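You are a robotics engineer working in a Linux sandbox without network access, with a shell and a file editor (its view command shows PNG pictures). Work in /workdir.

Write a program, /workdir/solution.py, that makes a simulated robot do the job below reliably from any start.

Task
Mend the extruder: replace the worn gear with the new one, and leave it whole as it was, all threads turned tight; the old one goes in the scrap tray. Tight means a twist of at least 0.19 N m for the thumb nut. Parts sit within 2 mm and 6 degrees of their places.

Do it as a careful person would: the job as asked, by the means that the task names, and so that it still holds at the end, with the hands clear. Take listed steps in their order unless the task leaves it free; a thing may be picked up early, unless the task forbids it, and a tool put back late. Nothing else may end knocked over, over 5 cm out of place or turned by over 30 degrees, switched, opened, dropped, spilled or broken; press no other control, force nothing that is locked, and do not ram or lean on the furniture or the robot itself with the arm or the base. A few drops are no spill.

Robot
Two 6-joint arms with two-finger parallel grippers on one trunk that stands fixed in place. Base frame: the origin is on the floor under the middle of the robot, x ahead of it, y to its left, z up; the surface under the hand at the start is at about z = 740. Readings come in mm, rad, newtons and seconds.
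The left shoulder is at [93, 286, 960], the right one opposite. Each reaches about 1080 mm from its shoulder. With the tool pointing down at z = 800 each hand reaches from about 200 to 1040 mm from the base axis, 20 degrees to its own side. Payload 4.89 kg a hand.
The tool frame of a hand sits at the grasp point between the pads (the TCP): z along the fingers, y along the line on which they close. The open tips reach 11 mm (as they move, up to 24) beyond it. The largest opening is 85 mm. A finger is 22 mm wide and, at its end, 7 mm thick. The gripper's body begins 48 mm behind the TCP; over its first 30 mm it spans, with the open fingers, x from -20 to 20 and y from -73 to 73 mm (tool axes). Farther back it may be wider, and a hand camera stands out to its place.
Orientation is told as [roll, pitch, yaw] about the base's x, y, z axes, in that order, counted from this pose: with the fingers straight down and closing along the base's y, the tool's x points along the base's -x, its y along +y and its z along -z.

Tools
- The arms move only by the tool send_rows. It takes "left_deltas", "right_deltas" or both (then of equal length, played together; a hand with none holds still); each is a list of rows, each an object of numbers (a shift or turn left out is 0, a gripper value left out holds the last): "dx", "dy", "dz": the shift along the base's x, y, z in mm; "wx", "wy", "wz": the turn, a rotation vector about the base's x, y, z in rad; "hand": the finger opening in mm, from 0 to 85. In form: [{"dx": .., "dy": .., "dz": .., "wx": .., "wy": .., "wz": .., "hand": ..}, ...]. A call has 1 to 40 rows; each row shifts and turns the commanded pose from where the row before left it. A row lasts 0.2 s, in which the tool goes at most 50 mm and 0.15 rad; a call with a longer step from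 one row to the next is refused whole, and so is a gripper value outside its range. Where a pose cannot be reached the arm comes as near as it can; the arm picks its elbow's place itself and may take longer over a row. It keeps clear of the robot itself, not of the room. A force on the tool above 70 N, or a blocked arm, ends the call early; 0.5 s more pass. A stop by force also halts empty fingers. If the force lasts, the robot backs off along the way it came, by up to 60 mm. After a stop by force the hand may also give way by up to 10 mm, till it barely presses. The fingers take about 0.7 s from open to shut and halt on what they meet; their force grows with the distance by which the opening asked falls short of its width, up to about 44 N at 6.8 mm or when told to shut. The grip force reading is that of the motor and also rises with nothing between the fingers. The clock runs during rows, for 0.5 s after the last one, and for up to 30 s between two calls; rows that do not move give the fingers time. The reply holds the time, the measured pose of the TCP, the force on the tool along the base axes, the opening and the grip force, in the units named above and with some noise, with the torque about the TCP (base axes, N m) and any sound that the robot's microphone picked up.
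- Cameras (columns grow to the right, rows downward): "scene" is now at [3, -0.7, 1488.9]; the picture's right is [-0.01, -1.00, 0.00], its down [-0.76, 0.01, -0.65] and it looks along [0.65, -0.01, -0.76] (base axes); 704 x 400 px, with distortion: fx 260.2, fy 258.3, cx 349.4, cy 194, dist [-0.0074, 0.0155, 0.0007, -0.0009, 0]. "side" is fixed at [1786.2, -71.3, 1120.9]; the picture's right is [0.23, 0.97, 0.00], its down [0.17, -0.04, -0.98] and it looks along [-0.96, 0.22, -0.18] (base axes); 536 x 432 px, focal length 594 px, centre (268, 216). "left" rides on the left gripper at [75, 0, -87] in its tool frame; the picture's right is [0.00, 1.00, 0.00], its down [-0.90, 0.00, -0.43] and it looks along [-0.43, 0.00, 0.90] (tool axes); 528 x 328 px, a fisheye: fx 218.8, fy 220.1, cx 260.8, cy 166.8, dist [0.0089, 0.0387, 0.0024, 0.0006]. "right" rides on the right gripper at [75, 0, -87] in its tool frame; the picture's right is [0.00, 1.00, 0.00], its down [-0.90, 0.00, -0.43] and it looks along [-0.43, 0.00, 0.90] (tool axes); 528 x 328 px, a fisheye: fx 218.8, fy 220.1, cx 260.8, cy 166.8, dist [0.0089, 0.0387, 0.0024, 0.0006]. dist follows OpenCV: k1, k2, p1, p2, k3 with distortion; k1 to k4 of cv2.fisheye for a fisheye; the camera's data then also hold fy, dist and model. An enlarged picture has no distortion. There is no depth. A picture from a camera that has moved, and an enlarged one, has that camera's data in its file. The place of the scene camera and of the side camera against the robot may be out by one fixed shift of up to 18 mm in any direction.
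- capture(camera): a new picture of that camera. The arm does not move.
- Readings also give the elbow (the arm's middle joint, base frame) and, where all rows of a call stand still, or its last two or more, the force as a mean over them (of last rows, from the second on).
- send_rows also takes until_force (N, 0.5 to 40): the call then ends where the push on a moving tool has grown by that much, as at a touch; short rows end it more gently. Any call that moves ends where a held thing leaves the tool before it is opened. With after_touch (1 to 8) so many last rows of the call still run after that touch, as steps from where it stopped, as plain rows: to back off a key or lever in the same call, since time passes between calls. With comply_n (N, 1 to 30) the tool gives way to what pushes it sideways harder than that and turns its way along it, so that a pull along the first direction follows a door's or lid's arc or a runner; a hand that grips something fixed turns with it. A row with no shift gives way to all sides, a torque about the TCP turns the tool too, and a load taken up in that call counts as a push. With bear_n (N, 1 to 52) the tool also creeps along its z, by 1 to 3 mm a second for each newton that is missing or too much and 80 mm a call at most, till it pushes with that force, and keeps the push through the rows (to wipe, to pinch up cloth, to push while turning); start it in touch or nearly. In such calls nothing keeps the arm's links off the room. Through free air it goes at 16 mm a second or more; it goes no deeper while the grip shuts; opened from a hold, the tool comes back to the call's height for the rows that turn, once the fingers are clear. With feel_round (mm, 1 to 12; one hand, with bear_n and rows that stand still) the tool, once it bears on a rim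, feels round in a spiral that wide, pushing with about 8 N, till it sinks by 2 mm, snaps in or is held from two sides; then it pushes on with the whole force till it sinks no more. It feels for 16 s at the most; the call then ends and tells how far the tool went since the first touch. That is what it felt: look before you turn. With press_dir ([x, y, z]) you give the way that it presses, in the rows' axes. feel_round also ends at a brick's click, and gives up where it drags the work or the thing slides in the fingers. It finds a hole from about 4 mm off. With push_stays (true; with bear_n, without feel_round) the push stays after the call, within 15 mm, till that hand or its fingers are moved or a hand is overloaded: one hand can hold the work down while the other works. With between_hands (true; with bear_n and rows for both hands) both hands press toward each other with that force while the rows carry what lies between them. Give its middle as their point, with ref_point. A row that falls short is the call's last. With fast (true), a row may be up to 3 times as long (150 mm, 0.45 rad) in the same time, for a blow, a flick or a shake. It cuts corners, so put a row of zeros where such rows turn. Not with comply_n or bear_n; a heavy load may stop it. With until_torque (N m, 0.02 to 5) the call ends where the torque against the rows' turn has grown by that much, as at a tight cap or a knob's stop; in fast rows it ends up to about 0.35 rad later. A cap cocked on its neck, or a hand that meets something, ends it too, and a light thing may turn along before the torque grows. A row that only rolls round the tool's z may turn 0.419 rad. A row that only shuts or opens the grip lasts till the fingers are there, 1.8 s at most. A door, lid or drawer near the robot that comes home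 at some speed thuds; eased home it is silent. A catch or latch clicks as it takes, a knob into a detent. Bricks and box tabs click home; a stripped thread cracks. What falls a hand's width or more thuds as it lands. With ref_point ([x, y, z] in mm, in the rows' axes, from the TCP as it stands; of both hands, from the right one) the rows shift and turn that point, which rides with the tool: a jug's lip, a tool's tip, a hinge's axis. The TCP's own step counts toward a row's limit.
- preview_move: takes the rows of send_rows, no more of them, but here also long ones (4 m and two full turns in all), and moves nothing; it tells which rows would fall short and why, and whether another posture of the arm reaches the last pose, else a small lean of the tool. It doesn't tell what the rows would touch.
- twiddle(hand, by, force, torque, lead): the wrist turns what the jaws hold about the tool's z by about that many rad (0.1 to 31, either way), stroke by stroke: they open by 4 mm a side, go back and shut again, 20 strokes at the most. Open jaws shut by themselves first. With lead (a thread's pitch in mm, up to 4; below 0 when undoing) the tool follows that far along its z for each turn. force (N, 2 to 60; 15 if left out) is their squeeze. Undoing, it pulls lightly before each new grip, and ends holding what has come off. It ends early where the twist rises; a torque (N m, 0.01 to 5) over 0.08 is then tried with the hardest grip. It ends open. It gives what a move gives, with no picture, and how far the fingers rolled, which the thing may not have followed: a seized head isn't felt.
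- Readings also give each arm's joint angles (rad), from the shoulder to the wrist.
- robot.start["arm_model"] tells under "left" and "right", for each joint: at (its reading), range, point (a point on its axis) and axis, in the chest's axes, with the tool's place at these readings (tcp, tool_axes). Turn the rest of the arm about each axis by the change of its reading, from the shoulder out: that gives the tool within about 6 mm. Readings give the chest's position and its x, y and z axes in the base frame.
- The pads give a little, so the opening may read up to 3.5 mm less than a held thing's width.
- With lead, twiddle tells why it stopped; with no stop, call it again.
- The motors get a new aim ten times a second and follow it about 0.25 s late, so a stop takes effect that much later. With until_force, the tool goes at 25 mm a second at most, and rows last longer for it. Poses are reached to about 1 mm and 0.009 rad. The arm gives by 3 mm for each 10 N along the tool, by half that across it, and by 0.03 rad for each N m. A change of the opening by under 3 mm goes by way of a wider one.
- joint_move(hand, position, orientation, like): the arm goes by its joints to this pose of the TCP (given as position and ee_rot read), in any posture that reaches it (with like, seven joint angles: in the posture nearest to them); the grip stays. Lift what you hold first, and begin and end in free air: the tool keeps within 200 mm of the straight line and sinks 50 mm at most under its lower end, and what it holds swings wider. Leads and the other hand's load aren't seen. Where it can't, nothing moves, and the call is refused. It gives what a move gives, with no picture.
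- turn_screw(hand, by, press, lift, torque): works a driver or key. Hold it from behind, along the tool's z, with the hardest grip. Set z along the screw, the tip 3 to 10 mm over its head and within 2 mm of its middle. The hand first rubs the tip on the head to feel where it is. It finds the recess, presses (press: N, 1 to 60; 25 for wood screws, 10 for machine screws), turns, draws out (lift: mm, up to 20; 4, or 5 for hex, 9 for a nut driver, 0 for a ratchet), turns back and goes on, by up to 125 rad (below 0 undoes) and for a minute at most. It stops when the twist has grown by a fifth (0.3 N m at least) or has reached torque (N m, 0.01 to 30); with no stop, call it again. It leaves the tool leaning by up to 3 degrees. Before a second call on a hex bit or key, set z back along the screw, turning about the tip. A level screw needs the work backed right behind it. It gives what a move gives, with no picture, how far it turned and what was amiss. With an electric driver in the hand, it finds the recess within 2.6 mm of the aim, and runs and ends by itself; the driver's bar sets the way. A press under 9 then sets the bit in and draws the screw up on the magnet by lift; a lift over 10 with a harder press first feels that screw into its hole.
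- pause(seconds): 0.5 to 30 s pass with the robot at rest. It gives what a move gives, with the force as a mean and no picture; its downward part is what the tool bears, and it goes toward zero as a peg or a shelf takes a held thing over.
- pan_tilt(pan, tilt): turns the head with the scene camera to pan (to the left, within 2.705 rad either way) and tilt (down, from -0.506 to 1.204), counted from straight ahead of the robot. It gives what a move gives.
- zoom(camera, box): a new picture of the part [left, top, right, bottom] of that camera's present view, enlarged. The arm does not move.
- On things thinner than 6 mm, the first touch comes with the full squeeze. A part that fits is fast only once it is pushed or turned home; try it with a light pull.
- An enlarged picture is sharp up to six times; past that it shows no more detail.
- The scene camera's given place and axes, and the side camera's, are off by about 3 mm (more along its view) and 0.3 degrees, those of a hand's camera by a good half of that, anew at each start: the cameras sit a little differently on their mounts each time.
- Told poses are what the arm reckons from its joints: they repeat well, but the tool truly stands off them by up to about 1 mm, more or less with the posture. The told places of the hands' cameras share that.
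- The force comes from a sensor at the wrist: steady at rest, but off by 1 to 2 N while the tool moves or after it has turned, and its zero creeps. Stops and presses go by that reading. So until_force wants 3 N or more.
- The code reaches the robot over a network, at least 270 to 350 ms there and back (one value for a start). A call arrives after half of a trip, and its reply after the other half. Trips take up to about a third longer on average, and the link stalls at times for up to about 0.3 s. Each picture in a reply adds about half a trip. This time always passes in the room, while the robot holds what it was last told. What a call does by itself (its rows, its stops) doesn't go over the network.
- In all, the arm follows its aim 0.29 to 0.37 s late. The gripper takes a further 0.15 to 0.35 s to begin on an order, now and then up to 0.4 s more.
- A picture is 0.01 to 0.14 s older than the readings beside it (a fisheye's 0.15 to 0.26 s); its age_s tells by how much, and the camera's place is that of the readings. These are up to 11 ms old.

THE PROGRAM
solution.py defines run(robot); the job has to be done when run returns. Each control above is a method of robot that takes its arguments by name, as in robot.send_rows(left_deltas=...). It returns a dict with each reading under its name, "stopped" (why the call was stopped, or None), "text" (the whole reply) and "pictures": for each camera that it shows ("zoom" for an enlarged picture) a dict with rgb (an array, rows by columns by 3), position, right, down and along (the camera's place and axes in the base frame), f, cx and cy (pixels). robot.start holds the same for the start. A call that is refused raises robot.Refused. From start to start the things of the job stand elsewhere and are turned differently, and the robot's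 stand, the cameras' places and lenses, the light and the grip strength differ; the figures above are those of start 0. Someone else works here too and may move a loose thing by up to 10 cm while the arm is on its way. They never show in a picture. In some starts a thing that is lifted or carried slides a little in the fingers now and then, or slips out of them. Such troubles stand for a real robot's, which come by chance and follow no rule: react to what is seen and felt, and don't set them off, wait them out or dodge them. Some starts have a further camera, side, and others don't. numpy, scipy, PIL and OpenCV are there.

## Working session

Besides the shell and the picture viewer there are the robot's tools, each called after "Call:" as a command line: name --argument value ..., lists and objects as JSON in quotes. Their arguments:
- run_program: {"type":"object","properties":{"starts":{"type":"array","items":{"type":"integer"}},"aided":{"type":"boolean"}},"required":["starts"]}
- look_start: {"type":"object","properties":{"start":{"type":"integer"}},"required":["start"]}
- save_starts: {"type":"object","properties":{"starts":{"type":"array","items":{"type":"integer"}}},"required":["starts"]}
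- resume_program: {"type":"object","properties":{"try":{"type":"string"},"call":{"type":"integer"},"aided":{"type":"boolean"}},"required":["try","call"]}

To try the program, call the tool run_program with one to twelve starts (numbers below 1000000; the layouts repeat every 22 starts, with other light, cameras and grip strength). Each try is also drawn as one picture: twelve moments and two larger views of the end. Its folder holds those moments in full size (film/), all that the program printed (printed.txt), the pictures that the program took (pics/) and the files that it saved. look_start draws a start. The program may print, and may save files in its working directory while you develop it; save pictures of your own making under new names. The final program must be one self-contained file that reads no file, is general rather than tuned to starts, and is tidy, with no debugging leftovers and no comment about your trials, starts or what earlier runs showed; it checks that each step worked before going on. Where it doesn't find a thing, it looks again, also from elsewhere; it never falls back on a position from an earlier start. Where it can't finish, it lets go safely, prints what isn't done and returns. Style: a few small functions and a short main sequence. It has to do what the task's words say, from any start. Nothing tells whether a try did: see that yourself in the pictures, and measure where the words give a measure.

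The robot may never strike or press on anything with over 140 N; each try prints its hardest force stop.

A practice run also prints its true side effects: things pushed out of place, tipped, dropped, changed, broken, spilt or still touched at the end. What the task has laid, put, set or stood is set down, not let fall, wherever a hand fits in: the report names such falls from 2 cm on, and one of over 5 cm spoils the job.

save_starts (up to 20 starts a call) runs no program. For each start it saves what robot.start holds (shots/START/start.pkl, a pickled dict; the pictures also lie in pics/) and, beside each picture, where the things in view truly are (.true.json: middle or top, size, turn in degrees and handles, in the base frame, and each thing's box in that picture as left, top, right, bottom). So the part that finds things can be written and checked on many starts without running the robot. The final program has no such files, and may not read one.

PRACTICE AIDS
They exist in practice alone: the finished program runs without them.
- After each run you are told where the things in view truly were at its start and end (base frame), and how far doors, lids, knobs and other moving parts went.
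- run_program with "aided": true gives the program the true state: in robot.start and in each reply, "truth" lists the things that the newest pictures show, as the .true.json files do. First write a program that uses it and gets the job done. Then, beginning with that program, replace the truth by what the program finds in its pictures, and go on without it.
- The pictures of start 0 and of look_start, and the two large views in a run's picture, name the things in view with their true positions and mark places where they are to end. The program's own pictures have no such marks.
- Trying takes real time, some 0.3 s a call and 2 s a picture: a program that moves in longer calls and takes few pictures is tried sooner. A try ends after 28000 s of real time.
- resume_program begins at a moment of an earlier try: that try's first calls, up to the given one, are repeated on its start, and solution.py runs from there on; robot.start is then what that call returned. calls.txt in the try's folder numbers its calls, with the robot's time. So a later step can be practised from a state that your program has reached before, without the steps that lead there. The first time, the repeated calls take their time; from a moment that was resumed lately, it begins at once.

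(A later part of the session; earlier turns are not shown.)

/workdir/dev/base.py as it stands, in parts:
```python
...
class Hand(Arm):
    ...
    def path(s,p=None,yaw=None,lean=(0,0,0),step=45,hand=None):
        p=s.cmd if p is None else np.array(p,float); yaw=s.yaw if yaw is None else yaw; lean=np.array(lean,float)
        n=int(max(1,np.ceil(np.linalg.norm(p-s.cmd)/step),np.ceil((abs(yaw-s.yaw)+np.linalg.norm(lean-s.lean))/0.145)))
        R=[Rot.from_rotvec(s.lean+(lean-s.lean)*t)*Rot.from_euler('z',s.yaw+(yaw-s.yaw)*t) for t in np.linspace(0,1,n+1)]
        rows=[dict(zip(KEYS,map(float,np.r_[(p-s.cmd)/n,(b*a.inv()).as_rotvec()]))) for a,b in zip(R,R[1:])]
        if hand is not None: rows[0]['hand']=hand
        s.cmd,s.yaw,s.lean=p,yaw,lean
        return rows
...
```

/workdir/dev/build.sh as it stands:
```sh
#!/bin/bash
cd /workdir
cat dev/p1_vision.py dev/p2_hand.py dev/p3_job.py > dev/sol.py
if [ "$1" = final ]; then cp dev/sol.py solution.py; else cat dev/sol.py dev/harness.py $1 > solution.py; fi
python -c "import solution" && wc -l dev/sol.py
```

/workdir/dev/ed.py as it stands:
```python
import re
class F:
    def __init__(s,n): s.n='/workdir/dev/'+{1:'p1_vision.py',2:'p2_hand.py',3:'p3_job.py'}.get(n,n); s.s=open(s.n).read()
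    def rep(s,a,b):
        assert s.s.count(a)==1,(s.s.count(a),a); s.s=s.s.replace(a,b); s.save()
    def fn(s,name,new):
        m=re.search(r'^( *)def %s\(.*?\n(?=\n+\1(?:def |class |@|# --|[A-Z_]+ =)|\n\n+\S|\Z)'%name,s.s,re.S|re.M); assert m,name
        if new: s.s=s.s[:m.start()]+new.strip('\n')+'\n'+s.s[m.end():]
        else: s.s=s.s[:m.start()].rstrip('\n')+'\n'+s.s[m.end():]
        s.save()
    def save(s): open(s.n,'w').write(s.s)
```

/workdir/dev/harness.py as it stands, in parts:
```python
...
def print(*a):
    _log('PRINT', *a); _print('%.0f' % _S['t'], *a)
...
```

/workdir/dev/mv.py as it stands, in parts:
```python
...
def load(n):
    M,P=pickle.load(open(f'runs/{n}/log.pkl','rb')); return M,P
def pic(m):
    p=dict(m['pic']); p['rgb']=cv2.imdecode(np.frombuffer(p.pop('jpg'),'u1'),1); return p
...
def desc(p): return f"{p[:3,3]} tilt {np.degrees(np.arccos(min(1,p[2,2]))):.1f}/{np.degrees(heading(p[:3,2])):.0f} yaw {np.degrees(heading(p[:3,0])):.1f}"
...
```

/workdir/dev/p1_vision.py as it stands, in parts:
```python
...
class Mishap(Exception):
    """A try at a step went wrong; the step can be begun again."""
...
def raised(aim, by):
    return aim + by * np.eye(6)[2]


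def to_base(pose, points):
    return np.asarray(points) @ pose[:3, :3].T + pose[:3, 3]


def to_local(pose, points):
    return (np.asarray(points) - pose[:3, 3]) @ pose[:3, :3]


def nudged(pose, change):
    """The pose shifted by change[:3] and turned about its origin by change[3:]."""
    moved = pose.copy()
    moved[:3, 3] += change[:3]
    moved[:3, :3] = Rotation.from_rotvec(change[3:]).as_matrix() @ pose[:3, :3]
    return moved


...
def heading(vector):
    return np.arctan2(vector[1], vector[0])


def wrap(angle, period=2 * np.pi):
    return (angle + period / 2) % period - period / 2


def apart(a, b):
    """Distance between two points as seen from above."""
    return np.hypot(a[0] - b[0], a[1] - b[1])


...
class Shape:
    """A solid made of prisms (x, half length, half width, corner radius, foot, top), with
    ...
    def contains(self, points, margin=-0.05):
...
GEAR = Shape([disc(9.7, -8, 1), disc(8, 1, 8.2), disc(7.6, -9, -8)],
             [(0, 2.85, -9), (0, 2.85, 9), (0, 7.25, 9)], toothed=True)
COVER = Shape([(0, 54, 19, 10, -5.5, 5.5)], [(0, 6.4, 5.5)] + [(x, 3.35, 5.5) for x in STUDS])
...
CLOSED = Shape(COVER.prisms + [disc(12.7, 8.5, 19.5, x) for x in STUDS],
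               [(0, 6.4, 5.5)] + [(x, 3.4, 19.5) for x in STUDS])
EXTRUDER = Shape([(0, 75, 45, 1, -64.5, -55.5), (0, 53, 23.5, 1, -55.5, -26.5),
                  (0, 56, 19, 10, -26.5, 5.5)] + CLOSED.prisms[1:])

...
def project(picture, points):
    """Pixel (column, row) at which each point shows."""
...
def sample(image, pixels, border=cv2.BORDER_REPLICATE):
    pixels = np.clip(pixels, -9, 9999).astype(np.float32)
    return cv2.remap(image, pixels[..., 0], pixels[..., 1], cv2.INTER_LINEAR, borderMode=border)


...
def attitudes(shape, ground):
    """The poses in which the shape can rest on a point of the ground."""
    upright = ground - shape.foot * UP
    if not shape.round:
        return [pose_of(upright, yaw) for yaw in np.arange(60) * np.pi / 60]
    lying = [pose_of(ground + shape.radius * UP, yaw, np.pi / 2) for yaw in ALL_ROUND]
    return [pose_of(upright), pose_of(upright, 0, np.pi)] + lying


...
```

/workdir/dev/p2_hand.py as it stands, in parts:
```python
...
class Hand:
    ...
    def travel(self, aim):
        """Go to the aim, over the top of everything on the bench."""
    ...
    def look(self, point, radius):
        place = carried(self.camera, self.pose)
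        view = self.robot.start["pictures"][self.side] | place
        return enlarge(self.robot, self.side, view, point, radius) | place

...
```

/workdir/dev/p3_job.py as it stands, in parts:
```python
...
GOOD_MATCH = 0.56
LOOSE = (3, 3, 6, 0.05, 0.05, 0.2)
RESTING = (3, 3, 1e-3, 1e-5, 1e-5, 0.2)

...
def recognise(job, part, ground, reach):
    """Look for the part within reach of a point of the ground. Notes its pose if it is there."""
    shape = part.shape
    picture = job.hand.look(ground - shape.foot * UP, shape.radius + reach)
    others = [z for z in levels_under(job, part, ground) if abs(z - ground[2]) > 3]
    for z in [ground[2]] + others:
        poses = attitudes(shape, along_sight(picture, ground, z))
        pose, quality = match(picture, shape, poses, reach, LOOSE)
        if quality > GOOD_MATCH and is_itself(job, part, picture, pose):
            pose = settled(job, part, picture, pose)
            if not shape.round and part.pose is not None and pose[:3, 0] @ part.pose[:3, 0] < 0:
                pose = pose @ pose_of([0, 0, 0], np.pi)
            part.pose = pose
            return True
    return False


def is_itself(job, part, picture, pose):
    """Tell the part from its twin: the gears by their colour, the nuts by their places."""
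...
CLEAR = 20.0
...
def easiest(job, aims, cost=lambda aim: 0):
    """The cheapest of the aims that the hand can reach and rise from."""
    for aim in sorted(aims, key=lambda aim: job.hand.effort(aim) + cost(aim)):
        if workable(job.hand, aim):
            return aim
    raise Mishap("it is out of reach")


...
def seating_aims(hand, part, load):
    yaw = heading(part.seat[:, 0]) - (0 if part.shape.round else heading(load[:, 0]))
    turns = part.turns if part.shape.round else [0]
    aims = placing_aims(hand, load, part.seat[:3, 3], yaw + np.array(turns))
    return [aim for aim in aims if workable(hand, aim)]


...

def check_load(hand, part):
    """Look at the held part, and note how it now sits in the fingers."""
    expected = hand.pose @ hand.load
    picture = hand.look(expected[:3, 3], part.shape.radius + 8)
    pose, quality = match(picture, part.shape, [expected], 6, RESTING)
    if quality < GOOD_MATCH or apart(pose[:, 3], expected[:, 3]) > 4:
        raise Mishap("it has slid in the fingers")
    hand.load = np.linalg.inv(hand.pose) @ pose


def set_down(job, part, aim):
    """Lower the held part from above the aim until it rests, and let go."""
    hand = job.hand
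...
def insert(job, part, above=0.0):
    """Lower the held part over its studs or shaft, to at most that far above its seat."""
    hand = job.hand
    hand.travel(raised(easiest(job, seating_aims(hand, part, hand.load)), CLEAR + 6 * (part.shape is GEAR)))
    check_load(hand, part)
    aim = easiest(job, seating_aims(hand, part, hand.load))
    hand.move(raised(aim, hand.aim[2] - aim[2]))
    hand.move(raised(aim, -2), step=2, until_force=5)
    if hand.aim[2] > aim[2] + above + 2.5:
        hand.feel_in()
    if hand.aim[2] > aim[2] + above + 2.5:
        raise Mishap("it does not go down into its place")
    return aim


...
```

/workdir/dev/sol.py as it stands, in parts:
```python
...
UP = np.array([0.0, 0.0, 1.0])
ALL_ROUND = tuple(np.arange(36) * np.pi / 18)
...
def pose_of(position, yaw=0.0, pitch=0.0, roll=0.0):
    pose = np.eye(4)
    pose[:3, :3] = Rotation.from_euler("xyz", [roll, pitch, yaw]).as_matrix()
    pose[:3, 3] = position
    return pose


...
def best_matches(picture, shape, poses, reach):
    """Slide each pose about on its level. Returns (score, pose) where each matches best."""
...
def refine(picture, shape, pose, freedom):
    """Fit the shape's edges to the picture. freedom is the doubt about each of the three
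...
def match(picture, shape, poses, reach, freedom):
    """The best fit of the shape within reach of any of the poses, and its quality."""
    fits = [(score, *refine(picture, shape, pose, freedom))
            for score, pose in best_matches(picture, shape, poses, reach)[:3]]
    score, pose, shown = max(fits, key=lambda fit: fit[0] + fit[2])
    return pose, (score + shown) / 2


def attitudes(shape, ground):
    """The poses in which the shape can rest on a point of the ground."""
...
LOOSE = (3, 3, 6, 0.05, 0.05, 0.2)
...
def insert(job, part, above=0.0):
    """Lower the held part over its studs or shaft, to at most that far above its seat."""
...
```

View /workdir/pics/a.png

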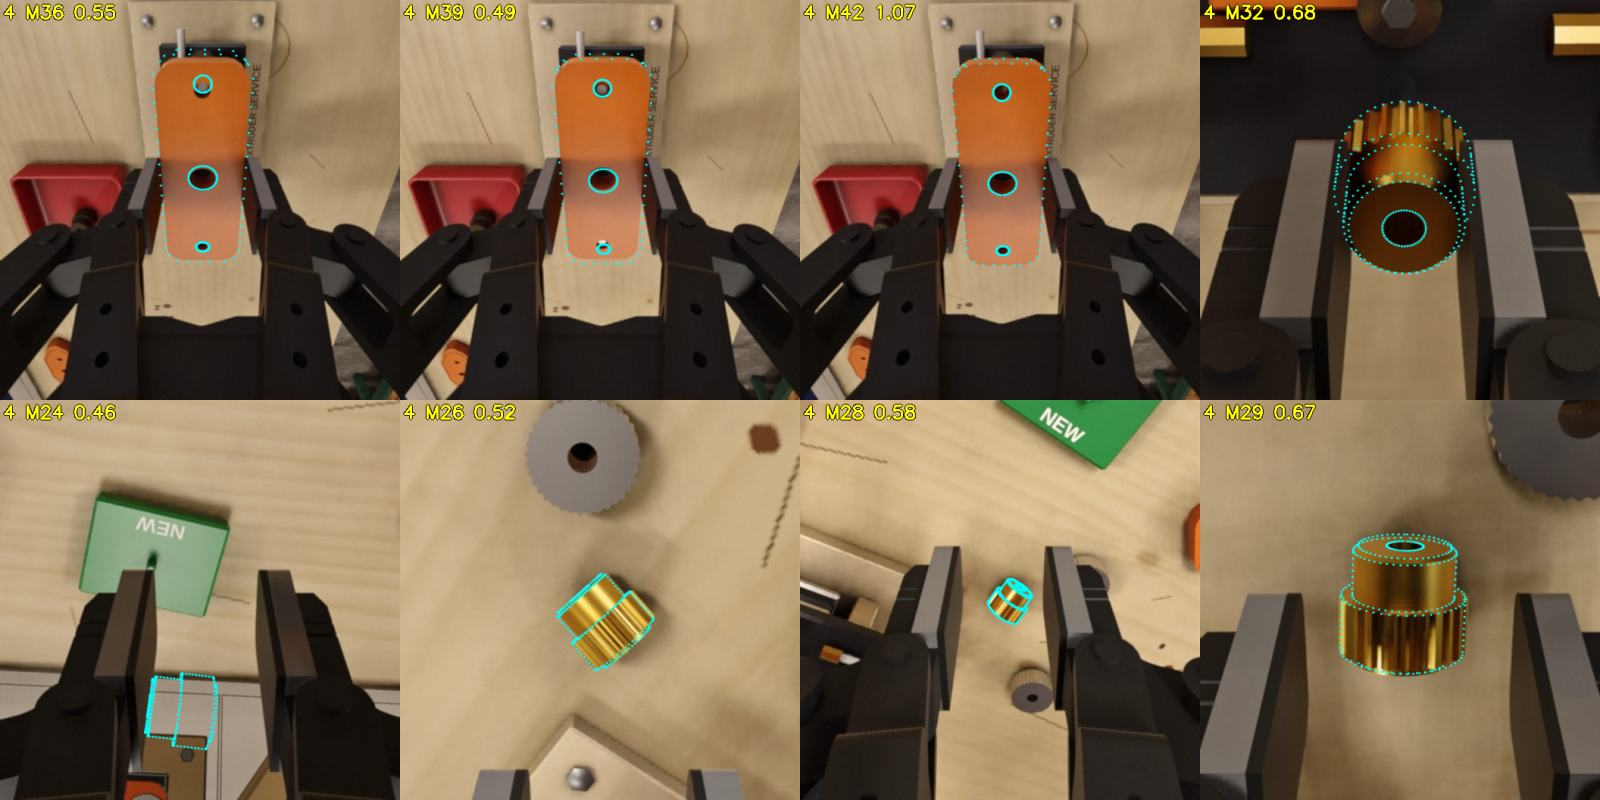

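```bash
cd /workdir; nproc; cat > dev/qstat.py <<'E'
import sys; sys.path.insert(0,'dev')
from mv import *
import sol
from multiprocessing import Pool
def f(n):
    M,P=load(n); out=[]
    for i,m in enumerate(M):
        if m['shape'] not in ('GEAR','NUT','COVER','TRAY'): continue
        sh=getattr(sol,m['shape']); p=pic(m)
        T=[t for t in (m['truth'] or []) if 'centre' in t and {'GEAR':'gear','NUT':'nut','COVER':'cover','TRAY':'scrap tray'}[m['shape']] in t['name'] and 'goal' not in t['name']]
        d=min([np.linalg.norm(np.array(t['centre'])-m['pose'][:3,3]) for t in T]+[99])
        pose,shown=refine(p,sh,m['pose'],m['freedom'])
        s=best_matches(p,sh,[pose],1)[0][0]
        out.append((n,i,m['shape'],m.get('by'),round(d,1),round(m['q'],2),round(s,2),round(shown,2),round(np.degrees(np.arccos(min(1,pose[2,2]))))))
    return out
if __name__=='__main__':
    runs=[r.split('/')[1] for a in sys.argv[1:] for r in sorted(glob.glob('runs/%s*/log.pkl'%a))]
    with Pool(4) as P: R=sum(P.map(f,runs),[])
    pickle.dump(R,open('/tmp/q.pkl','wb'))
    for sh in ('GEAR','NUT','COVER','TRAY'):
        t=sorted([r for r in R if r[2]==sh and r[4]<5],key=lambda r:r[6]+r[7]); fa=sorted([r for r in R if r[2]==sh and r[4]>=5],key=lambda r:-r[6]-r[7])
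        print(sh,len(t),len(fa))
        for r in t[:6]: print('  T',*r)
        for r in fa[:6]: print('  F',*r)
E
time python dev/qstat.py 014 015 016
```

```text
2
GEAR 77 12
  T 016_start4 26 GEAR recognise 1.1 0.52 0.59 0.7 103
  T 016_start4 28 GEAR recognise 0.8 0.58 0.58 0.71 105
  T 014_start19 26 GEAR recognise 1.9 0.64 0.54 0.78 91
  T 016_start4 22 GEAR recognise 1.0 0.63 0.59 0.75 92
  T 014_start10 16 GEAR recognise 2.0 0.69 0.59 0.78 0
  T 016_start4 32 GEAR check_load 1.3 0.68 0.66 0.71 0
  F 016_start21 21 GEAR recognise 99 0.58 0.63 0.72 168
  F 016_start21 22 GEAR recognise 99 0.62 0.58 0.72 170
  F 016_start21 23 GEAR recognise 99 0.49 0.6 0.59 101
  F 014_start19 25 GEAR recognise 99 0.47 0.5 0.63 100
  F 014_start19 23 GEAR recognise 99 0.53 0.48 0.62 89
  F 014_start19 22 GEAR recognise 99 0.54 0.48 0.61 88
NUT 205 5
  T 016_start4 44 NUT recognise 1.8 0.69 0.71 0.69 3
  T 016_start4 12 NUT recognise 1.6 0.71 0.7 0.71 3
  T 014_start10 41 NUT recognise 1.2 0.7 0.64 0.79 1
  T 016_start21 11 NUT recognise 0.7 0.72 0.7 0.73 1
  T 014_start10 34 NUT recognise 1.0 0.71 0.64 0.8 1
  T 016_start21 8 NUT recognise 0.4 0.73 0.68 0.76 2
  F 016_start3 5 NUT measure 5.5 0.83 0.82 0.93 2
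  F 014_start3 6 NUT measure 6.3 0.74 0.72 0.93 3
  F 016_start3 6 NUT measure 6.4 0.74 0.7 0.92 3
  F 016_start3 32 NUT recognise 92.8 0.18 0.18 0.2 90
  F 016_start3 33 NUT recognise 81.0 0.15 0.13 0.11 89
COVER 69 2
  T 014_start0 15 COVER recognise 1.7 0.76 0.78 0.73 1
  T 016_start21 13 COVER recognise 1.4 0.79 0.8 0.76 0
  T 016_start21 12 COVER recognise 1.9 0.8 0.82 0.75 2
  T 016_start18 14 COVER recognise 1.3 0.79 0.78 0.8 1
  T 016_start4 13 COVER recognise 1.6 0.8 0.84 0.75 3
  T 014_start3 14 COVER recognise 1.3 0.8 0.8 0.8 1
  F 016_start4 36 COVER check_load 5.7 0.55 0.72 0.4 0
  F 016_start4 39 COVER check_load 5.4 0.49 0.65 0.37 0
TRAY 25 9
  T 014_start19 19 TRAY recognise 3.9 0.66 0.63 0.65 3
  T 016_start18 19 TRAY recognise 2.4 0.69 0.72 0.65 4
  T 016_start1 19 TRAY recognise 3.4 0.74 0.76 0.66 2
  T 016_start4 19 TRAY recognise 1.9 0.74 0.77 0.71 1
  T 016_start6 19 TRAY recognise 2.6 0.73 0.81 0.7 2
  T 016_start21 17 TRAY recognise 2.4 0.77 0.83 0.72 1
  F 016_start4 53 TRAY recognise 5.6 0.88 1.03 0.84 4
  F 014_start10 19 TRAY recognise 5.3 0.79 0.99 0.84 1
  F 016_start4 21 TRAY recognise 5.5 0.84 0.97 0.82 4
  F 014_start0 51 TRAY recognise 5.6 0.83 0.94 0.78 3
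  F 014_start0 23 TRAY recognise 5.3 0.78 0.92 0.75 3
  F 016_start4 18 TRAY recognise 5.3 0.72 0.89 0.72 4
real	0m6.821s
user	0m12.280s
sys	0m1.027s
```

```bash
cd /workdir; python dev/mv.py 016_start21 21 22 23 24 014_start19 22 23 25 26; python dev/lg.py 016_start21 "see_to new" "> grasp"; python dev/lg.py 016_start3 0 "see_to"; python dev/lg.py 016_start4 "see_to worn" "see_to new" "TRAY|POSE scrap"
```

```text
 275.1 > see_to new gear put_on
 275.1 P5
 279.5 #110 n5 [917.8 143.8 867.3] y-0.164 F 1 -1 0 w 27.9 g 0.1 
 279.5 M21 GEAR q 0.58 [896.24 171.29 748.49] tilt 168.9/100 yaw 174.7 
 279.5 M22 GEAR q 0.62 [894.59 170.36 754.35] tilt 171.1/115 yaw 177.3 
 279.5 M23 GEAR q 0.49 [899.89 158.26 785.23] tilt 98.4/-133 yaw 49.8 
 279.5 M24 GEAR q 0.42 [924.64 143.94 823.29] tilt 90.4/89 yaw -64.8 
 284.4 #112 n10 [560.9 109.5 868.2] y-0.323 F 0 -1 0 w 27.9 g 0.1 
 284.4 M25 GEAR q 0.37 [538.59 119.22 746.75] tilt 89.5/-110 yaw -113.0 
 284.4 P6
 288.6 #115 n9 [778.4 214.9 1029.4] y-0.1 F 1 -1 -1 w 27.9 g 0.0 
 288.6 P7
 291.5 #117 n7 [856.0 272.8 867.1] y-0.021 F 1 -1 -2 w 27.9 g 0.2 
 291.5 M26 GEAR q 0.76 [857.59 274.84 749.45] tilt 0.3/35 yaw -20.2 
 291.5 POSE new gear [857.78 274.87 749.] yaw -42.5  TRUE new gear [858.0 275.0 749.0] yaw 52.0 tilt 0
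 0.0 > find_extruder
 1.2 #1 pan_tilt pan=0.0 tilt=0.75
 1.2 P0
 1.2 M0 CLOSED q 0.32 [1012.33 63.5 804.5] yaw 25.7 
 1.2 M1 CLOSED q 0.90 [719.16 -54.72 804.5] yaw 45.4 
 1.2 M2 CLOSED q 0.31 [974.94 -146.92 804.5] yaw 6.0 
 6.5 #6 n6 [479.8 -419.9 1099.4] y0.0 F 0 0 0 w 85.3 g 0.0 
 6.5 > measure_seats
 9.2 #7 n9 [718.9 -54.9 907.3] y-0.456 F 1 0 1 w 85.3 g 0.0 
 9.2 M3 CLOSED q 0.70 [705.86 -54.22 804.5] yaw 44.8 
 9.2 > calibrate_camera
 14.2 #9 n17 [676.1 -84.8 867.8] y-2.615 F 2 -2 2 w 85.3 g 0.1 
 14.2 M4 NUT q 0.82 [670.22 -85.03 813.68] tilt 1.0/100 yaw 32.5 
 18.5 #11 n14 [676.1 -84.8 867.4] y1.582 F -1 2 -1 w 85.3 g 0.1 
 18.5 M5 NUT q 0.83 [673.33 -79.19 813.11] tilt 2.2/-42 yaw 25.7 
 21.8 #13 n9 [674.7 -84.8 867.4] y-0.519 F 1 0 1 w 85.3 g 0.1 
 21.8 M6 NUT q 0.74 [676.61 -85.94 812.67] tilt 3.0/96 yaw 47.0 
 21.8 CAM [-77.86 -0.25 90.6] [13.3 -0.49 0.]
 21.8 > measure_seats
 23.8 #15 n3 [706.1 -53.8 875.4] y-0.466 F 0 0 1 w 85.3 g 0.1 
 23.8 M7 CLOSED q 0.90 [703.67 -52.54 804.5] yaw 44.9 
 267.1 M18 TRAY q 0.72 [862.26 2.1 745.97] tilt 4.0/123 yaw 133.9 
 267.1 POSE scrap tray [861.2 2.56 751.] yaw 133.0 seat None TRUE scrap tray [861.0 1.0 751.0] yaw 134.0 tilt 0
 269.7 M19 TRAY q 0.74 [860.25 1.67 749.42] tilt 1.2/-158 yaw 134.5 
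 269.7 POSE scrap tray [859.82 1.57 751.] yaw 134.3 seat None TRUE scrap tray [861.0 1.0 751.0] yaw 134.0 tilt 0
 280.1 M21 TRAY q 0.84 [862.36 2.36 745.86] tilt 4.0/137 yaw 134.3 
 280.1 POSE scrap tray [860.36 1.99 751.] yaw 134.3 seat None TRUE scrap tray [861.0 1.0 751.0] yaw 134.0 tilt 0
```

View /workdir/pics/a.png

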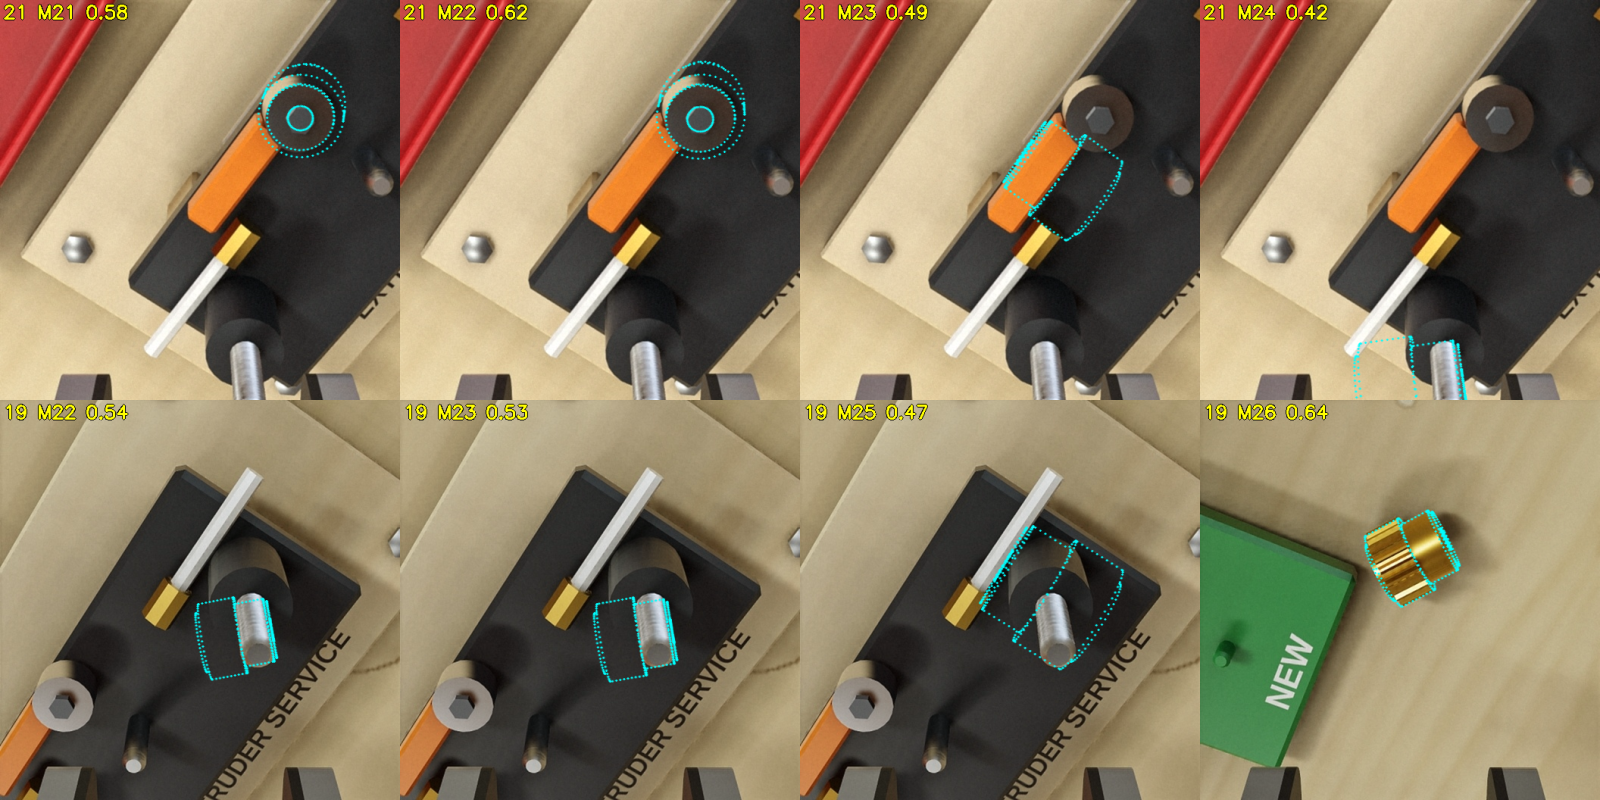

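```bash
cd /workdir; dev/py <<'E'
R=pickle.load(open('/tmp/q.pkl','rb'))
C={}
rows=[]
for r in R:
    if r[2]!='GEAR': continue
    if r[0] not in C: C[r[0]]=load(r[0])[0]
    m=C[r[0]][r[1]]; p=pic(m)
    rgb=sample(p['rgb'],project(p,to_base(m['pose'],0.8*GEAR.points))[None]).astype('f4')
    hsv=cv2.cvtColor(rgb/255,cv2.COLOR_RGB2HSV)[0]; rgb=rgb[0]
    T=[t for t in m['truth'] if 'gear' in t['name'] and 'centre' in t and np.linalg.norm(np.array(t['centre'])-m['pose'][:3,3])<5 and 'goal' not in t['name']]
    y=(rgb[:,1]-rgb[:,2])/(rgb[:,1]+10)
    rows.append((T[0]['name'] if T else 'false',round(float(np.percentile(y,30)),2),round(float(np.median(y)),2),round(float(np.percentile(rgb[:,1]-rgb[:,2],80))),round(float(np.median(rgb[:,1]))),r[0][1:],r[1],r[5]))
for k in ('new gear','worn gear','false'):
    x=sorted(r for r in rows if r[0]==k)
    for r in (x if k=='false' else x[:5]+x[-4:]): print(*r)
E
```

```text
new gear 0.09 0.18 43 214 16_start3 26 0.75
new gear 0.09 0.41 42 59 16_start3 25 0.73
new gear 0.22 0.63 57 75 16_start18 23 0.8
new gear 0.48 0.56 52 19 14_start10 24 0.73
new gear 0.49 0.63 54 35 14_start0 26 0.72
new gear 0.64 0.69 81 90 14_start19 26 0.64
new gear 0.65 0.67 67 38 16_start6 23 0.84
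new gear 0.65 0.67 77 50 16_start4 31 0.84
new gear 0.66 0.68 74 78 14_start19 29 0.82
worn gear 0.1 0.16 8 27 14_start10 20 0.84
worn gear 0.13 0.17 10 31 14_start10 16 0.69
worn gear 0.14 0.15 5 23 14_start10 17 0.75
worn gear 0.15 0.19 14 40 16_start1 20 0.86
worn gear 0.16 0.19 13 35 16_start1 38 0.86
worn gear 0.23 0.27 17 43 16_start18 16 0.73
worn gear 0.24 0.27 17 47 14_start19 16 0.76
worn gear 0.24 0.27 18 52 16_start4 52 0.86
worn gear 0.24 0.27 19 55 16_start4 20 0.85
false -0.04 0.21 45 196 16_start21 24 0.42
false 0.02 0.02 5 47 14_start19 23 0.53
false 0.02 0.02 6 50 14_start19 22 0.54
false 0.02 0.04 8 45 14_start19 24 0.5
false 0.02 0.26 92 49 16_start21 23 0.49
false 0.03 0.04 7 40 14_start19 25 0.47
false 0.05 0.1 9 54 16_start21 21 0.58
false 0.05 0.1 9 55 16_start21 22 0.62
false 0.11 0.11 19 148 16_start4 24 0.46
false 0.23 0.24 19 57 16_start4 25 0.48
false 0.23 0.26 65 91 16_start4 27 0.47
false 0.61 0.62 87 126 16_start21 25 0.37
```

```bash
cd /workdir; python dev/mv.py 016_start3 26 25 016_start18 23 014_start10 24 016_start4 52 27 25 016_start21 25
```

```text
(no output)
```

View /workdir/pics/a.png

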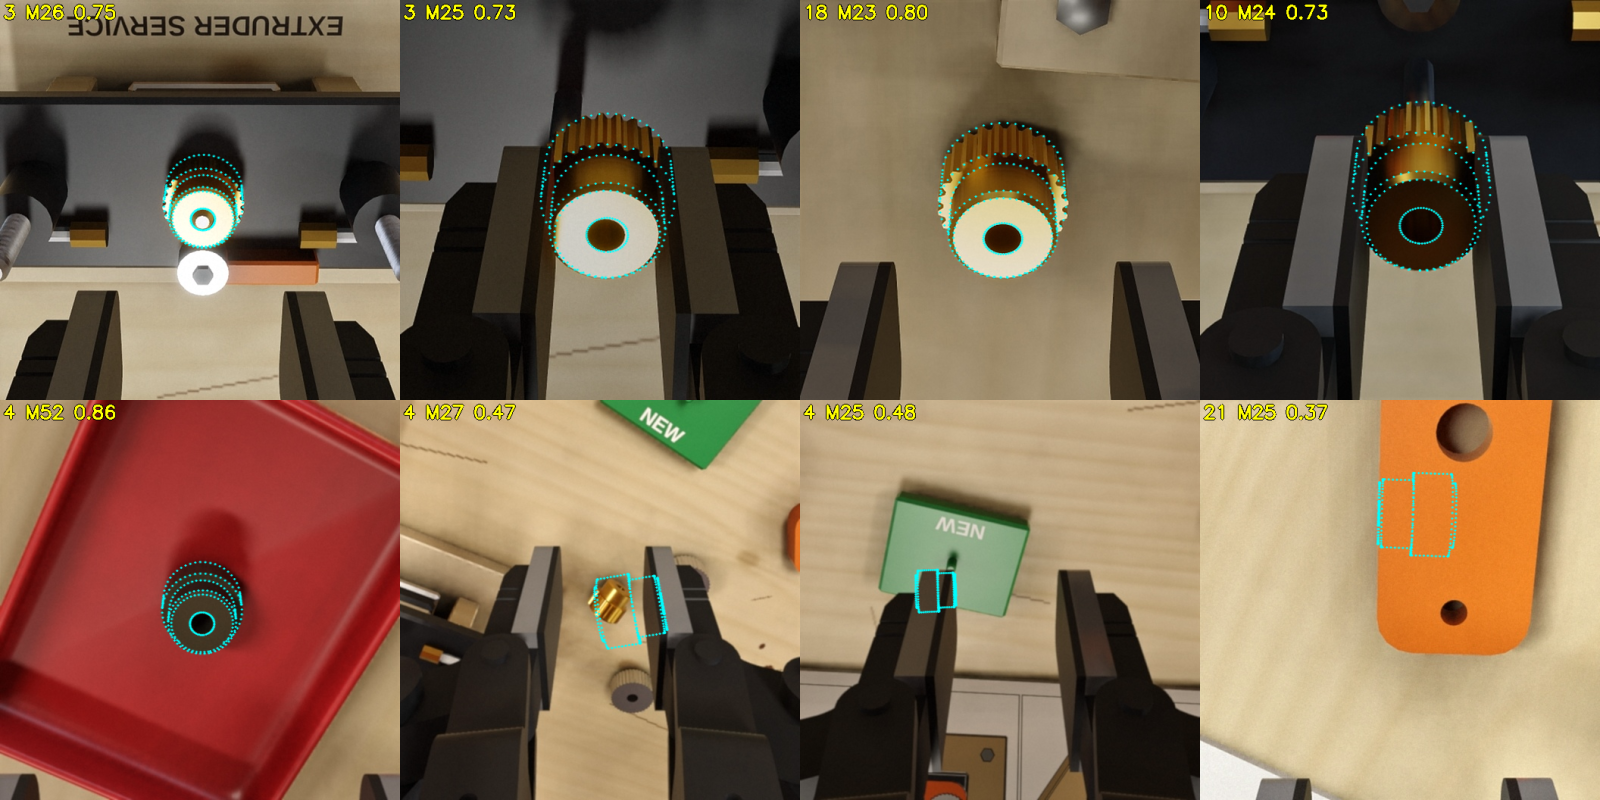

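```bash
cd /workdir; dev/py <<'E'
R=pickle.load(open('/tmp/q.pkl','rb'))
C={}
rows=[]
for r in R:
    if r[2]!='GEAR': continue
    if r[0] not in C: C[r[0]]=load(r[0])[0]
    m=C[r[0]][r[1]]; p=pic(m)
    rgb=sample(p['rgb'],project(p,to_base(m['pose'],0.9*GEAR.points))[None]).astype('f4')[0]
    T=[t for t in m['truth'] if 'gear' in t['name'] and 'centre' in t and np.linalg.norm(np.array(t['centre'])-m['pose'][:3,3])<5 and 'goal' not in t['name']]
    y=(rgb[:,1]-rgb[:,2])/(rgb[:,1]+10)
    rows.append((T[0]['name'] if T else 'false',*np.percentile(y,[85,75,50]).round(2),r[0][1:],r[1],r[5]))
for k in ('new gear','worn gear'):
    x=sorted(r for r in rows if r[0]==k)
    for r in x[:3]+x[-3:]: print(*r)
import sol
def att(shape,g): return attitudes(shape,g)+[pose_of(g+shape.radius*UP,y,1.81) for y in ALL_ROUND]
for n,ii in (('016_start4',(22,25,26,28,29)),('016_start21',(23,24)),('014_start19',(22,24,25,26))):
    for i in ii:
        m=C[n][i]; g=m['poses'][0][:3,3]-9*UP; t=time.time()
        pose,q=match(pic(m),GEAR,att(GEAR,g),m['reach'],LOOSE); print(n,i,round(m['q'],2),round(q,2),desc(pose),round(time.time()-t,2))
E
```

```text
new gear 0.63 0.56 0.25 16_start3 26 0.75
new gear 0.65 0.61 0.54 16_start3 23 0.78
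new gear 0.68 0.62 0.55 14_start10 24 0.73
new gear 0.75 0.73 0.7 14_start19 27 0.87
new gear 0.76 0.71 0.66 16_start18 25 0.74
new gear 0.76 0.72 0.66 16_start18 24 0.79
worn gear 0.18 0.16 0.15 14_start10 17 0.75
worn gear 0.21 0.19 0.15 14_start10 20 0.84
worn gear 0.23 0.22 0.18 14_start10 16 0.69
worn gear 0.3 0.29 0.27 14_start19 16 0.76
worn gear 0.3 0.3 0.26 16_start18 20 0.89
worn gear 0.3 0.3 0.26 16_start18 38 0.88
016_start4 22 0.63 0.63 [732.33  92.64 749.72] tilt 91.4/37 yaw -136.1 0.55
016_start4 25 0.48 0.48 [659.48  50.24 740.55] tilt 91.1/133 yaw -71.3 0.51
016_start4 26 0.52 0.59 [752.6  179.41 749.43] tilt 103.4/-146 yaw 24.6 0.54
016_start4 28 0.58 0.58 [752.54 179.67 749.97] tilt 104.8/-146 yaw 33.9 0.5
016_start4 29 0.67 0.72 [752.12 179.6  750.51] tilt 104.3/-146 yaw 32.1 0.36
016_start21 23 0.49 0.52 [900.48 158.14 784.81] tilt 101.7/-136 yaw 42.6 0.52
016_start21 24 0.42 0.51 [896.26 128.04 813.27] tilt 97.7/-135 yaw 47.0 0.55
014_start19 22 0.54 0.58 [794.17 127.39 749.08] tilt 100.3/-133 yaw 46.6 0.53
014_start19 24 0.5 0.53 [804.52 148.5  788.21] tilt 102.3/132 yaw -46.1 0.53
014_start19 25 0.47 0.52 [789.85 140.11 822.89] tilt 99.8/133 yaw -50.9 0.54
014_start19 26 0.64 0.64 [625.98  97.23 750.63] tilt 90.9/100 yaw -100.4 0.53
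```

```bash
cd /workdir/dev; python - <<'E'
from ed import F
f=F(1)
f.rep('''EXTRUDER = Shape([(0, 75, 45, 1, -64.5, -55.5), (0, 53, 23.5, 1, -55.5, -26.5),
                  (0, 56, 19, 10, -26.5, 5.5)] + CLOSED.prisms[1:])''','''BODY = Shape([(0, 75, 45, 1, -64.5, -55.5), (0, 53, 23.5, 1, -55.5, -26.5)])
EXTRUDER = Shape(BODY.prisms + [(0, 56, 19, 10, -26.5, 5.5)] + CLOSED.prisms[1:])''')
f.rep('''    lying = [pose_of(ground + shape.radius * UP, yaw, np.pi / 2) for yaw in ALL_ROUND]''','''    lying = [pose_of(ground + shape.radius * UP, yaw, tilt)
             for yaw, tilt in product(ALL_ROUND, np.radians([90, 104]))]''')
f=F(3)
f.rep('''        if quality > GOOD_MATCH and is_itself(job, part, picture, pose):''','''        if quality + likeness(job, part, picture, pose) > GOOD_MATCH:''')
f.fn('is_itself','''
def likeness(job, part, picture, pose):
    """What the place and colour of a match add to its quality, or take from it."""
    twins = [other.pose[:, 3] for other in job.parts
             if other is not part and other.shape is part.shape and other.pose is not None]
    if (BODY.contains(to_local(job.extruder, pose[:3, 3]), 2)
            or any(apart(pose[:, 3], twin) < 10 for twin in twins)):
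        return -1
    if part.shape is not GEAR:
        return 0
    pixels = project(picture, to_base(pose, 0.9 * GEAR.points))
    _, green, blue = sample(picture["rgb"], pixels[None])[0].T.astype(float)
    brass = np.mean(blue < 0.55 * green - 4)
    if part is job.worn_gear:
        return 0 if brass < 0.1 else -1
    return 0.2 * (brass - 0.5) if brass > 0.1 else -1
''')
f.fn('check_load','''
def check_load(hand, part):
    """Look at the held part, which may have sunk in the fingers, and note where it now sits."""
    expected = hand.pose @ hand.load
    picture = hand.look(expected[:3, 3], part.shape.radius + 10)
    poses = [nudged(expected, [0, 0, -sunk, 0, 0, 0]) for sunk in range(0, 11, 2)]
    pose, quality = match(picture, part.shape, poses, 3, LOOSE)
    if quality < GOOD_MATCH or pose[:3, 2] @ expected[:3, 2] < np.cos(0.1):
        raise Mishap("it has shifted in the fingers")
    pose = refine(picture, part.shape, pose_of(pose[:3, 3], heading(pose[:, 0])), LEVEL)[0]
    hand.load[:3, 3] = to_local(hand.pose, pose[:3, 3])
''')
f.rep('''RESTING = (3,''','''LEVEL = (3, 3, 6, 1e-5, 1e-5, 0.2)
RESTING = (3,''')
f.rep('''    hand.travel(raised(easiest(job, seating_aims(hand, part, hand.load)), CLEAR + 6 * (part.shape is GEAR)))''','''    hand.travel(raised(easiest(job, seating_aims(hand, part, hand.load)), CLEAR + 6))''')
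E
./build.sh; cd ..; dev/py <<'E'
for n in ('014_start0','014_start10','014_start3','016_start1','016_start3','016_start4','016_start6','016_start18','016_start21'):
    M,P=load(n)
    for i,m in enumerate(M):
        if m.get('by')!='check_load': continue
        sh=globals()[m['shape']]; e=m['poses'][0]; p=pic(m)
        poses=[nudged(e,[0,0,-s,0,0,0]) for s in range(0,11,2)]
        pose,q=match(p,sh,poses,3,LOOSE)
        p2=refine(p,sh,pose_of(pose[:3,3],heading(pose[:,0])),LEVEL)[0]
        H=m['hand']; f=lambda a:(to_local(H,a[:3,3])-m['load'][:3,3]).round(1)
        print(n[1:],i,m['shape'],'old',f(m['pose']),'loose',f(pose),'level',f(p2),'q %.2f tilt %.1f'%(q,np.degrees(np.arccos(pose[:3,2]@e[:3,2]))), 'yaw %.1f'%np.degrees(wrap(heading(p2[:,0])-heading(e[:,0]))) if sh is COVER else '')
E
```

```text
1123 dev/sol.py
14_start0 26 GEAR old [ 1.5  1.1 -0. ] loose [ 3.2  1.5 -2.4] level [ 3.4  1.1 -2.8] q 0.76 tilt 2.4 
14_start0 30 COVER old [-0.9 -0.2  0. ] loose [-0.7 -0.2 -0.4] level [-0.7 -0.2 -0.4] q 1.07 tilt 0.5 yaw 0.4
14_start0 34 NUT old [-1.4  0.7  0. ] loose [-0.8  0.6 -0.8] level [-1.   0.7 -0.6] q 0.81 tilt 0.8 
14_start0 46 NUT old [-0.7  0.6  0. ] loose [-0.2  0.6 -0.5] level [-0.4  0.7 -0.3] q 0.80 tilt 0.8 
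14_start10 24 GEAR old [1.4 0.6 0. ] loose [ 1.9  0.5 -0.7] level [ 2.1  0.5 -0.9] q 0.73 tilt 0.8 
14_start10 28 COVER old [-0.6  1.3  0. ] loose [-1.   1.3  0.7] level [-1.2  1.3  1. ] q 1.07 tilt 0.2 yaw 0.1
14_start10 36 NUT old [-0.9  1.6  0.1] loose [ 0.6  1.5 -1.7] level [-0.4  1.6 -0.6] q 0.88 tilt 2.5 
14_start10 43 NUT old [-1.2  1.2  0.1] loose [ 0.   1.2 -1.3] level [-1.   1.3 -0.1] q 0.85 tilt 2.1 
14_start10 46 NUT old [ 1.3  1.4 -0.1] loose [ 1.9  1.6 -0.9] level [ 1.4  1.5 -0.2] q 0.85 tilt 1.9 
16_start1 24 GEAR old [ 0.1  0.2 -0. ] loose [ 0.3  0.3 -0.3] level [ 0.2  0.2 -0.2] q 0.78 tilt 1.5 
16_start1 28 COVER old [ 0.2  0.1 -0. ] loose [-0.1  0.1  0.6] level [-0.2  0.1  0.7] q 1.09 tilt 0.1 yaw -0.1
16_start1 32 NUT old [ 0.2  0.2 -0. ] loose [ 0.6  0.1 -0.4] level [ 0.3  0.2 -0.1] q 0.83 tilt 1.3 
16_start1 36 NUT old [ 0.1  0.2 -0. ] loose [ 0.7  0.2 -0.6] level [ 0.2  0.2 -0.2] q 0.82 tilt 1.3 
16_start3 25 GEAR old [0.2 0.3 0. ] loose [ 1.6  0.6 -1.8] level [ 1.4  0.2 -1.6] q 0.76 tilt 3.2 
16_start3 29 COVER old [-0.3  0.  -0. ] loose [-0.5  0.1  0.4] level [-0.6  0.   0.6] q 1.10 tilt 0.3 yaw -0.0
16_start3 37 NUT old [ 0.1 -0.   0. ] loose [ 0.8 -0.1 -0.7] level [ 0.2 -0.1 -0. ] q 0.82 tilt 1.5 
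16_start3 41 NUT old [ 0.2 -0.1  0. ] loose [ 0.7 -0.  -0.4] level [ 0.2 -0.1 -0. ] q 0.82 tilt 1.4 
16_start4 32 GEAR old [-1. -0. -0.] loose [ 1.3 -0.2 -3.2] level [ 1.1 -0.1 -3.1] q 0.72 tilt 0.8 
16_start4 36 COVER old [-3.7  0.2  0. ] loose [ 0.1  0.  -4.3] level [ 0.   0.  -4.2] q 1.01 tilt 0.3 yaw -0.3
16_start4 39 COVER old [-2.3  0.3 -0. ] loose [-0.3  0.1 -4.7] level [-0.1 -0.  -5.1] q 0.96 tilt 1.5 yaw -0.0
16_start4 42 COVER old [-0.2  0.   0. ] loose [-0.2  0.   0.1] level [-0.4  0.   0.3] q 1.08 tilt 0.2 yaw -0.2
16_start4 46 NUT old [-0. -0. -0.] loose [ 0.9 -0.2 -1.1] level [ 0.3 -0.1 -0.4] q 0.78 tilt 1.7 
16_start4 50 NUT old [ 0.   0.1 -0. ] loose [ 0.5 -0.1 -0.5] level [ 0.1  0.  -0.1] q 0.82 tilt 2.2 
16_start6 24 GEAR old [-0.1 -0.4  0. ] loose [ 1.2 -0.6 -1.7] level [ 1.  -0.5 -1.5] q 0.74 tilt 1.2 
16_start6 28 COVER old [-0.2 -0.4 -0. ] loose [-0.3 -0.3  0.4] level [-0.4 -0.3  0.5] q 1.05 tilt 0.8 yaw -0.0
16_start6 32 NUT old [-0.2 -0.5  0. ] loose [ 0.6 -0.2 -0.7] level [-0.1 -0.4 -0. ] q 0.80 tilt 2.3 
16_start6 36 NUT old [ 0.1 -0.4 -0. ] loose [ 0.9 -0.5 -0.9] level [ 0.4 -0.4 -0.5] q 0.82 tilt 1.7 
16_start18 24 GEAR old [ 0.1 -0.1 -0. ] loose [ 0.3 -0.  -0.3] level [ 0.5 -0.1 -0.5] q 0.80 tilt 0.9 
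16_start18 28 COVER old [ 0.  -0.1 -0. ] loose [-0.3 -0.1  0.6] level [-0.4 -0.1  0.7] q 1.10 tilt 0.3 yaw -0.0
16_start18 32 NUT old [ 0.2  0.  -0. ] loose [ 1.7  0.1 -1.7] level [ 0.6 -0.  -0.5] q 0.86 tilt 2.0 
16_start18 36 NUT old [ 0.3 -0.1  0. ] loose [ 1.3 -0.  -1.1] level [ 0.7 -0.1 -0.5] q 0.81 tilt 1.5 
16_start21 28 GEAR old [-0.3 -0.2  0. ] loose [ 0.4 -0.3 -0.9] level [ 0.3 -0.2 -0.7] q 0.75 tilt 1.6 
16_start21 32 COVER old [-0.3  0.  -0. ] loose [-0.3  0.   0.1] level [-0.3 -0.   0. ] q 1.08 tilt 0.1 yaw 0.1
16_start21 36 NUT old [ 0.6  0.  -0. ] loose [ 0.9 -0.  -0.3] level [ 0.7  0.  -0. ] q 0.85 tilt 1.1 
16_start21 40 NUT old [0.2 0.  0. ] loose [ 1.  -0.2 -0.8] level [ 0.4  0.  -0.2] q 0.84 tilt 2.6 
```

```bash
cd /workdir/dev; python - <<'E'
from ed import F
f=F(3)
f.fn('check_load','''
def check_load(hand, part):
    """Look at the held part, and note how far it has sunk in the fingers."""
    expected = hand.pose @ hand.load
    picture = hand.look(expected[:3, 3], part.shape.radius + 10)
    poses = [nudged(expected, [0, 0, -sunk, 0, 0, 0]) for sunk in range(11)]
    pose, quality = match(picture, part.shape, poses, 3, LOOSE)
    tilted = pose[:3, 2] @ expected[:3, 2] < np.cos(0.1)
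    if quality < GOOD_MATCH or tilted or apart(pose[:, 3], expected[:, 3]) > 2.5:
        raise Mishap("it has shifted in the fingers")
    hand.load = np.linalg.inv(hand.pose) @ match(picture, part.shape, poses, 0, SINKING)[0]
''')
f.rep('''LEVEL = (3, 3, 6, 1e-5, 1e-5, 0.2)
RESTING = (3, 3, 1e-3, 1e-5, 1e-5, 0.2)''','''RESTING = (3, 3, 0, 0, 0, 0.2)
SINKING = (0, 0, 3, 0, 0, 0)''')
E
./build.sh; cd ..; dev/py <<'E'
for n in ('016_start3','016_start4','016_start6'):
    M,P=load(n)
    for i,m in enumerate(M):
        if m.get('by')!='check_load': continue
        sh=globals()[m['shape']]; e=m['poses'][0]; p=pic(m)
        poses=[nudged(e,[0,0,-s,0,0,0]) for s in range(0,11)]
        pose,q=match(p,sh,poses,3,LOOSE)
        p2,q2=match(p,sh,poses,0,SINKING)
        H=m['hand']; f=lambda a:(to_local(H,a[:3,3])-m['load'][:3,3]).round(1)
        print(n[1:],i,m['shape'],'loose',f(pose),'sink',f(p2),'q %.2f %.2f'%(q,q2))
E
```

```text
1123 dev/sol.py
16_start3 25 GEAR loose [ 1.6  0.6 -1.8] sink [-0.  -0.   0.2] q 0.77 0.72
16_start3 29 COVER loose [-0.5  0.1  0.4] sink [ 0.   0.  -0.2] q 1.10 1.07
16_start3 37 NUT loose [ 0.5 -0.  -0.3] sink [-0.   0.   0.2] q 0.85 0.81
16_start3 41 NUT loose [ 0.7 -0.  -0.4] sink [-0.   0.   0.3] q 0.82 0.78
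16_start4 32 GEAR loose [ 0.8  0.1 -2.6] sink [ 0.  -0.  -1.5] q 0.72 0.68
16_start4 36 COVER loose [ 0.1  0.  -4.3] sink [-0.  -0.  -4.2] q 1.01 0.99
16_start4 39 COVER loose [-0.3  0.  -4.7] sink [ 0.  -0.  -5.2] q 0.98 0.98
16_start4 42 COVER loose [-0.2  0.   0.1] sink [-0.  -0.  -0.2] q 1.08 1.06
16_start4 46 NUT loose [ 0.8 -0.2 -0.9] sink [ 0.  -0.  -0.1] q 0.79 0.78
16_start4 50 NUT loose [ 0.5 -0.1 -0.5] sink [-0.  0.  0.] q 0.82 0.82
16_start6 24 GEAR loose [ 0.9  0.  -1.3] sink [-0.  -0.  -0.1] q 0.75 0.69
16_start6 28 COVER loose [-0.3 -0.3  0.4] sink [-0.  -0.   0.1] q 1.05 0.97
16_start6 32 NUT loose [ 0.6 -0.2 -0.7] sink [ 0.  -0.  -0.2] q 0.80 0.67
16_start6 36 NUT loose [ 0.9 -0.5 -0.9] sink [-0.  -0.   0.1] q 0.83 0.70
```

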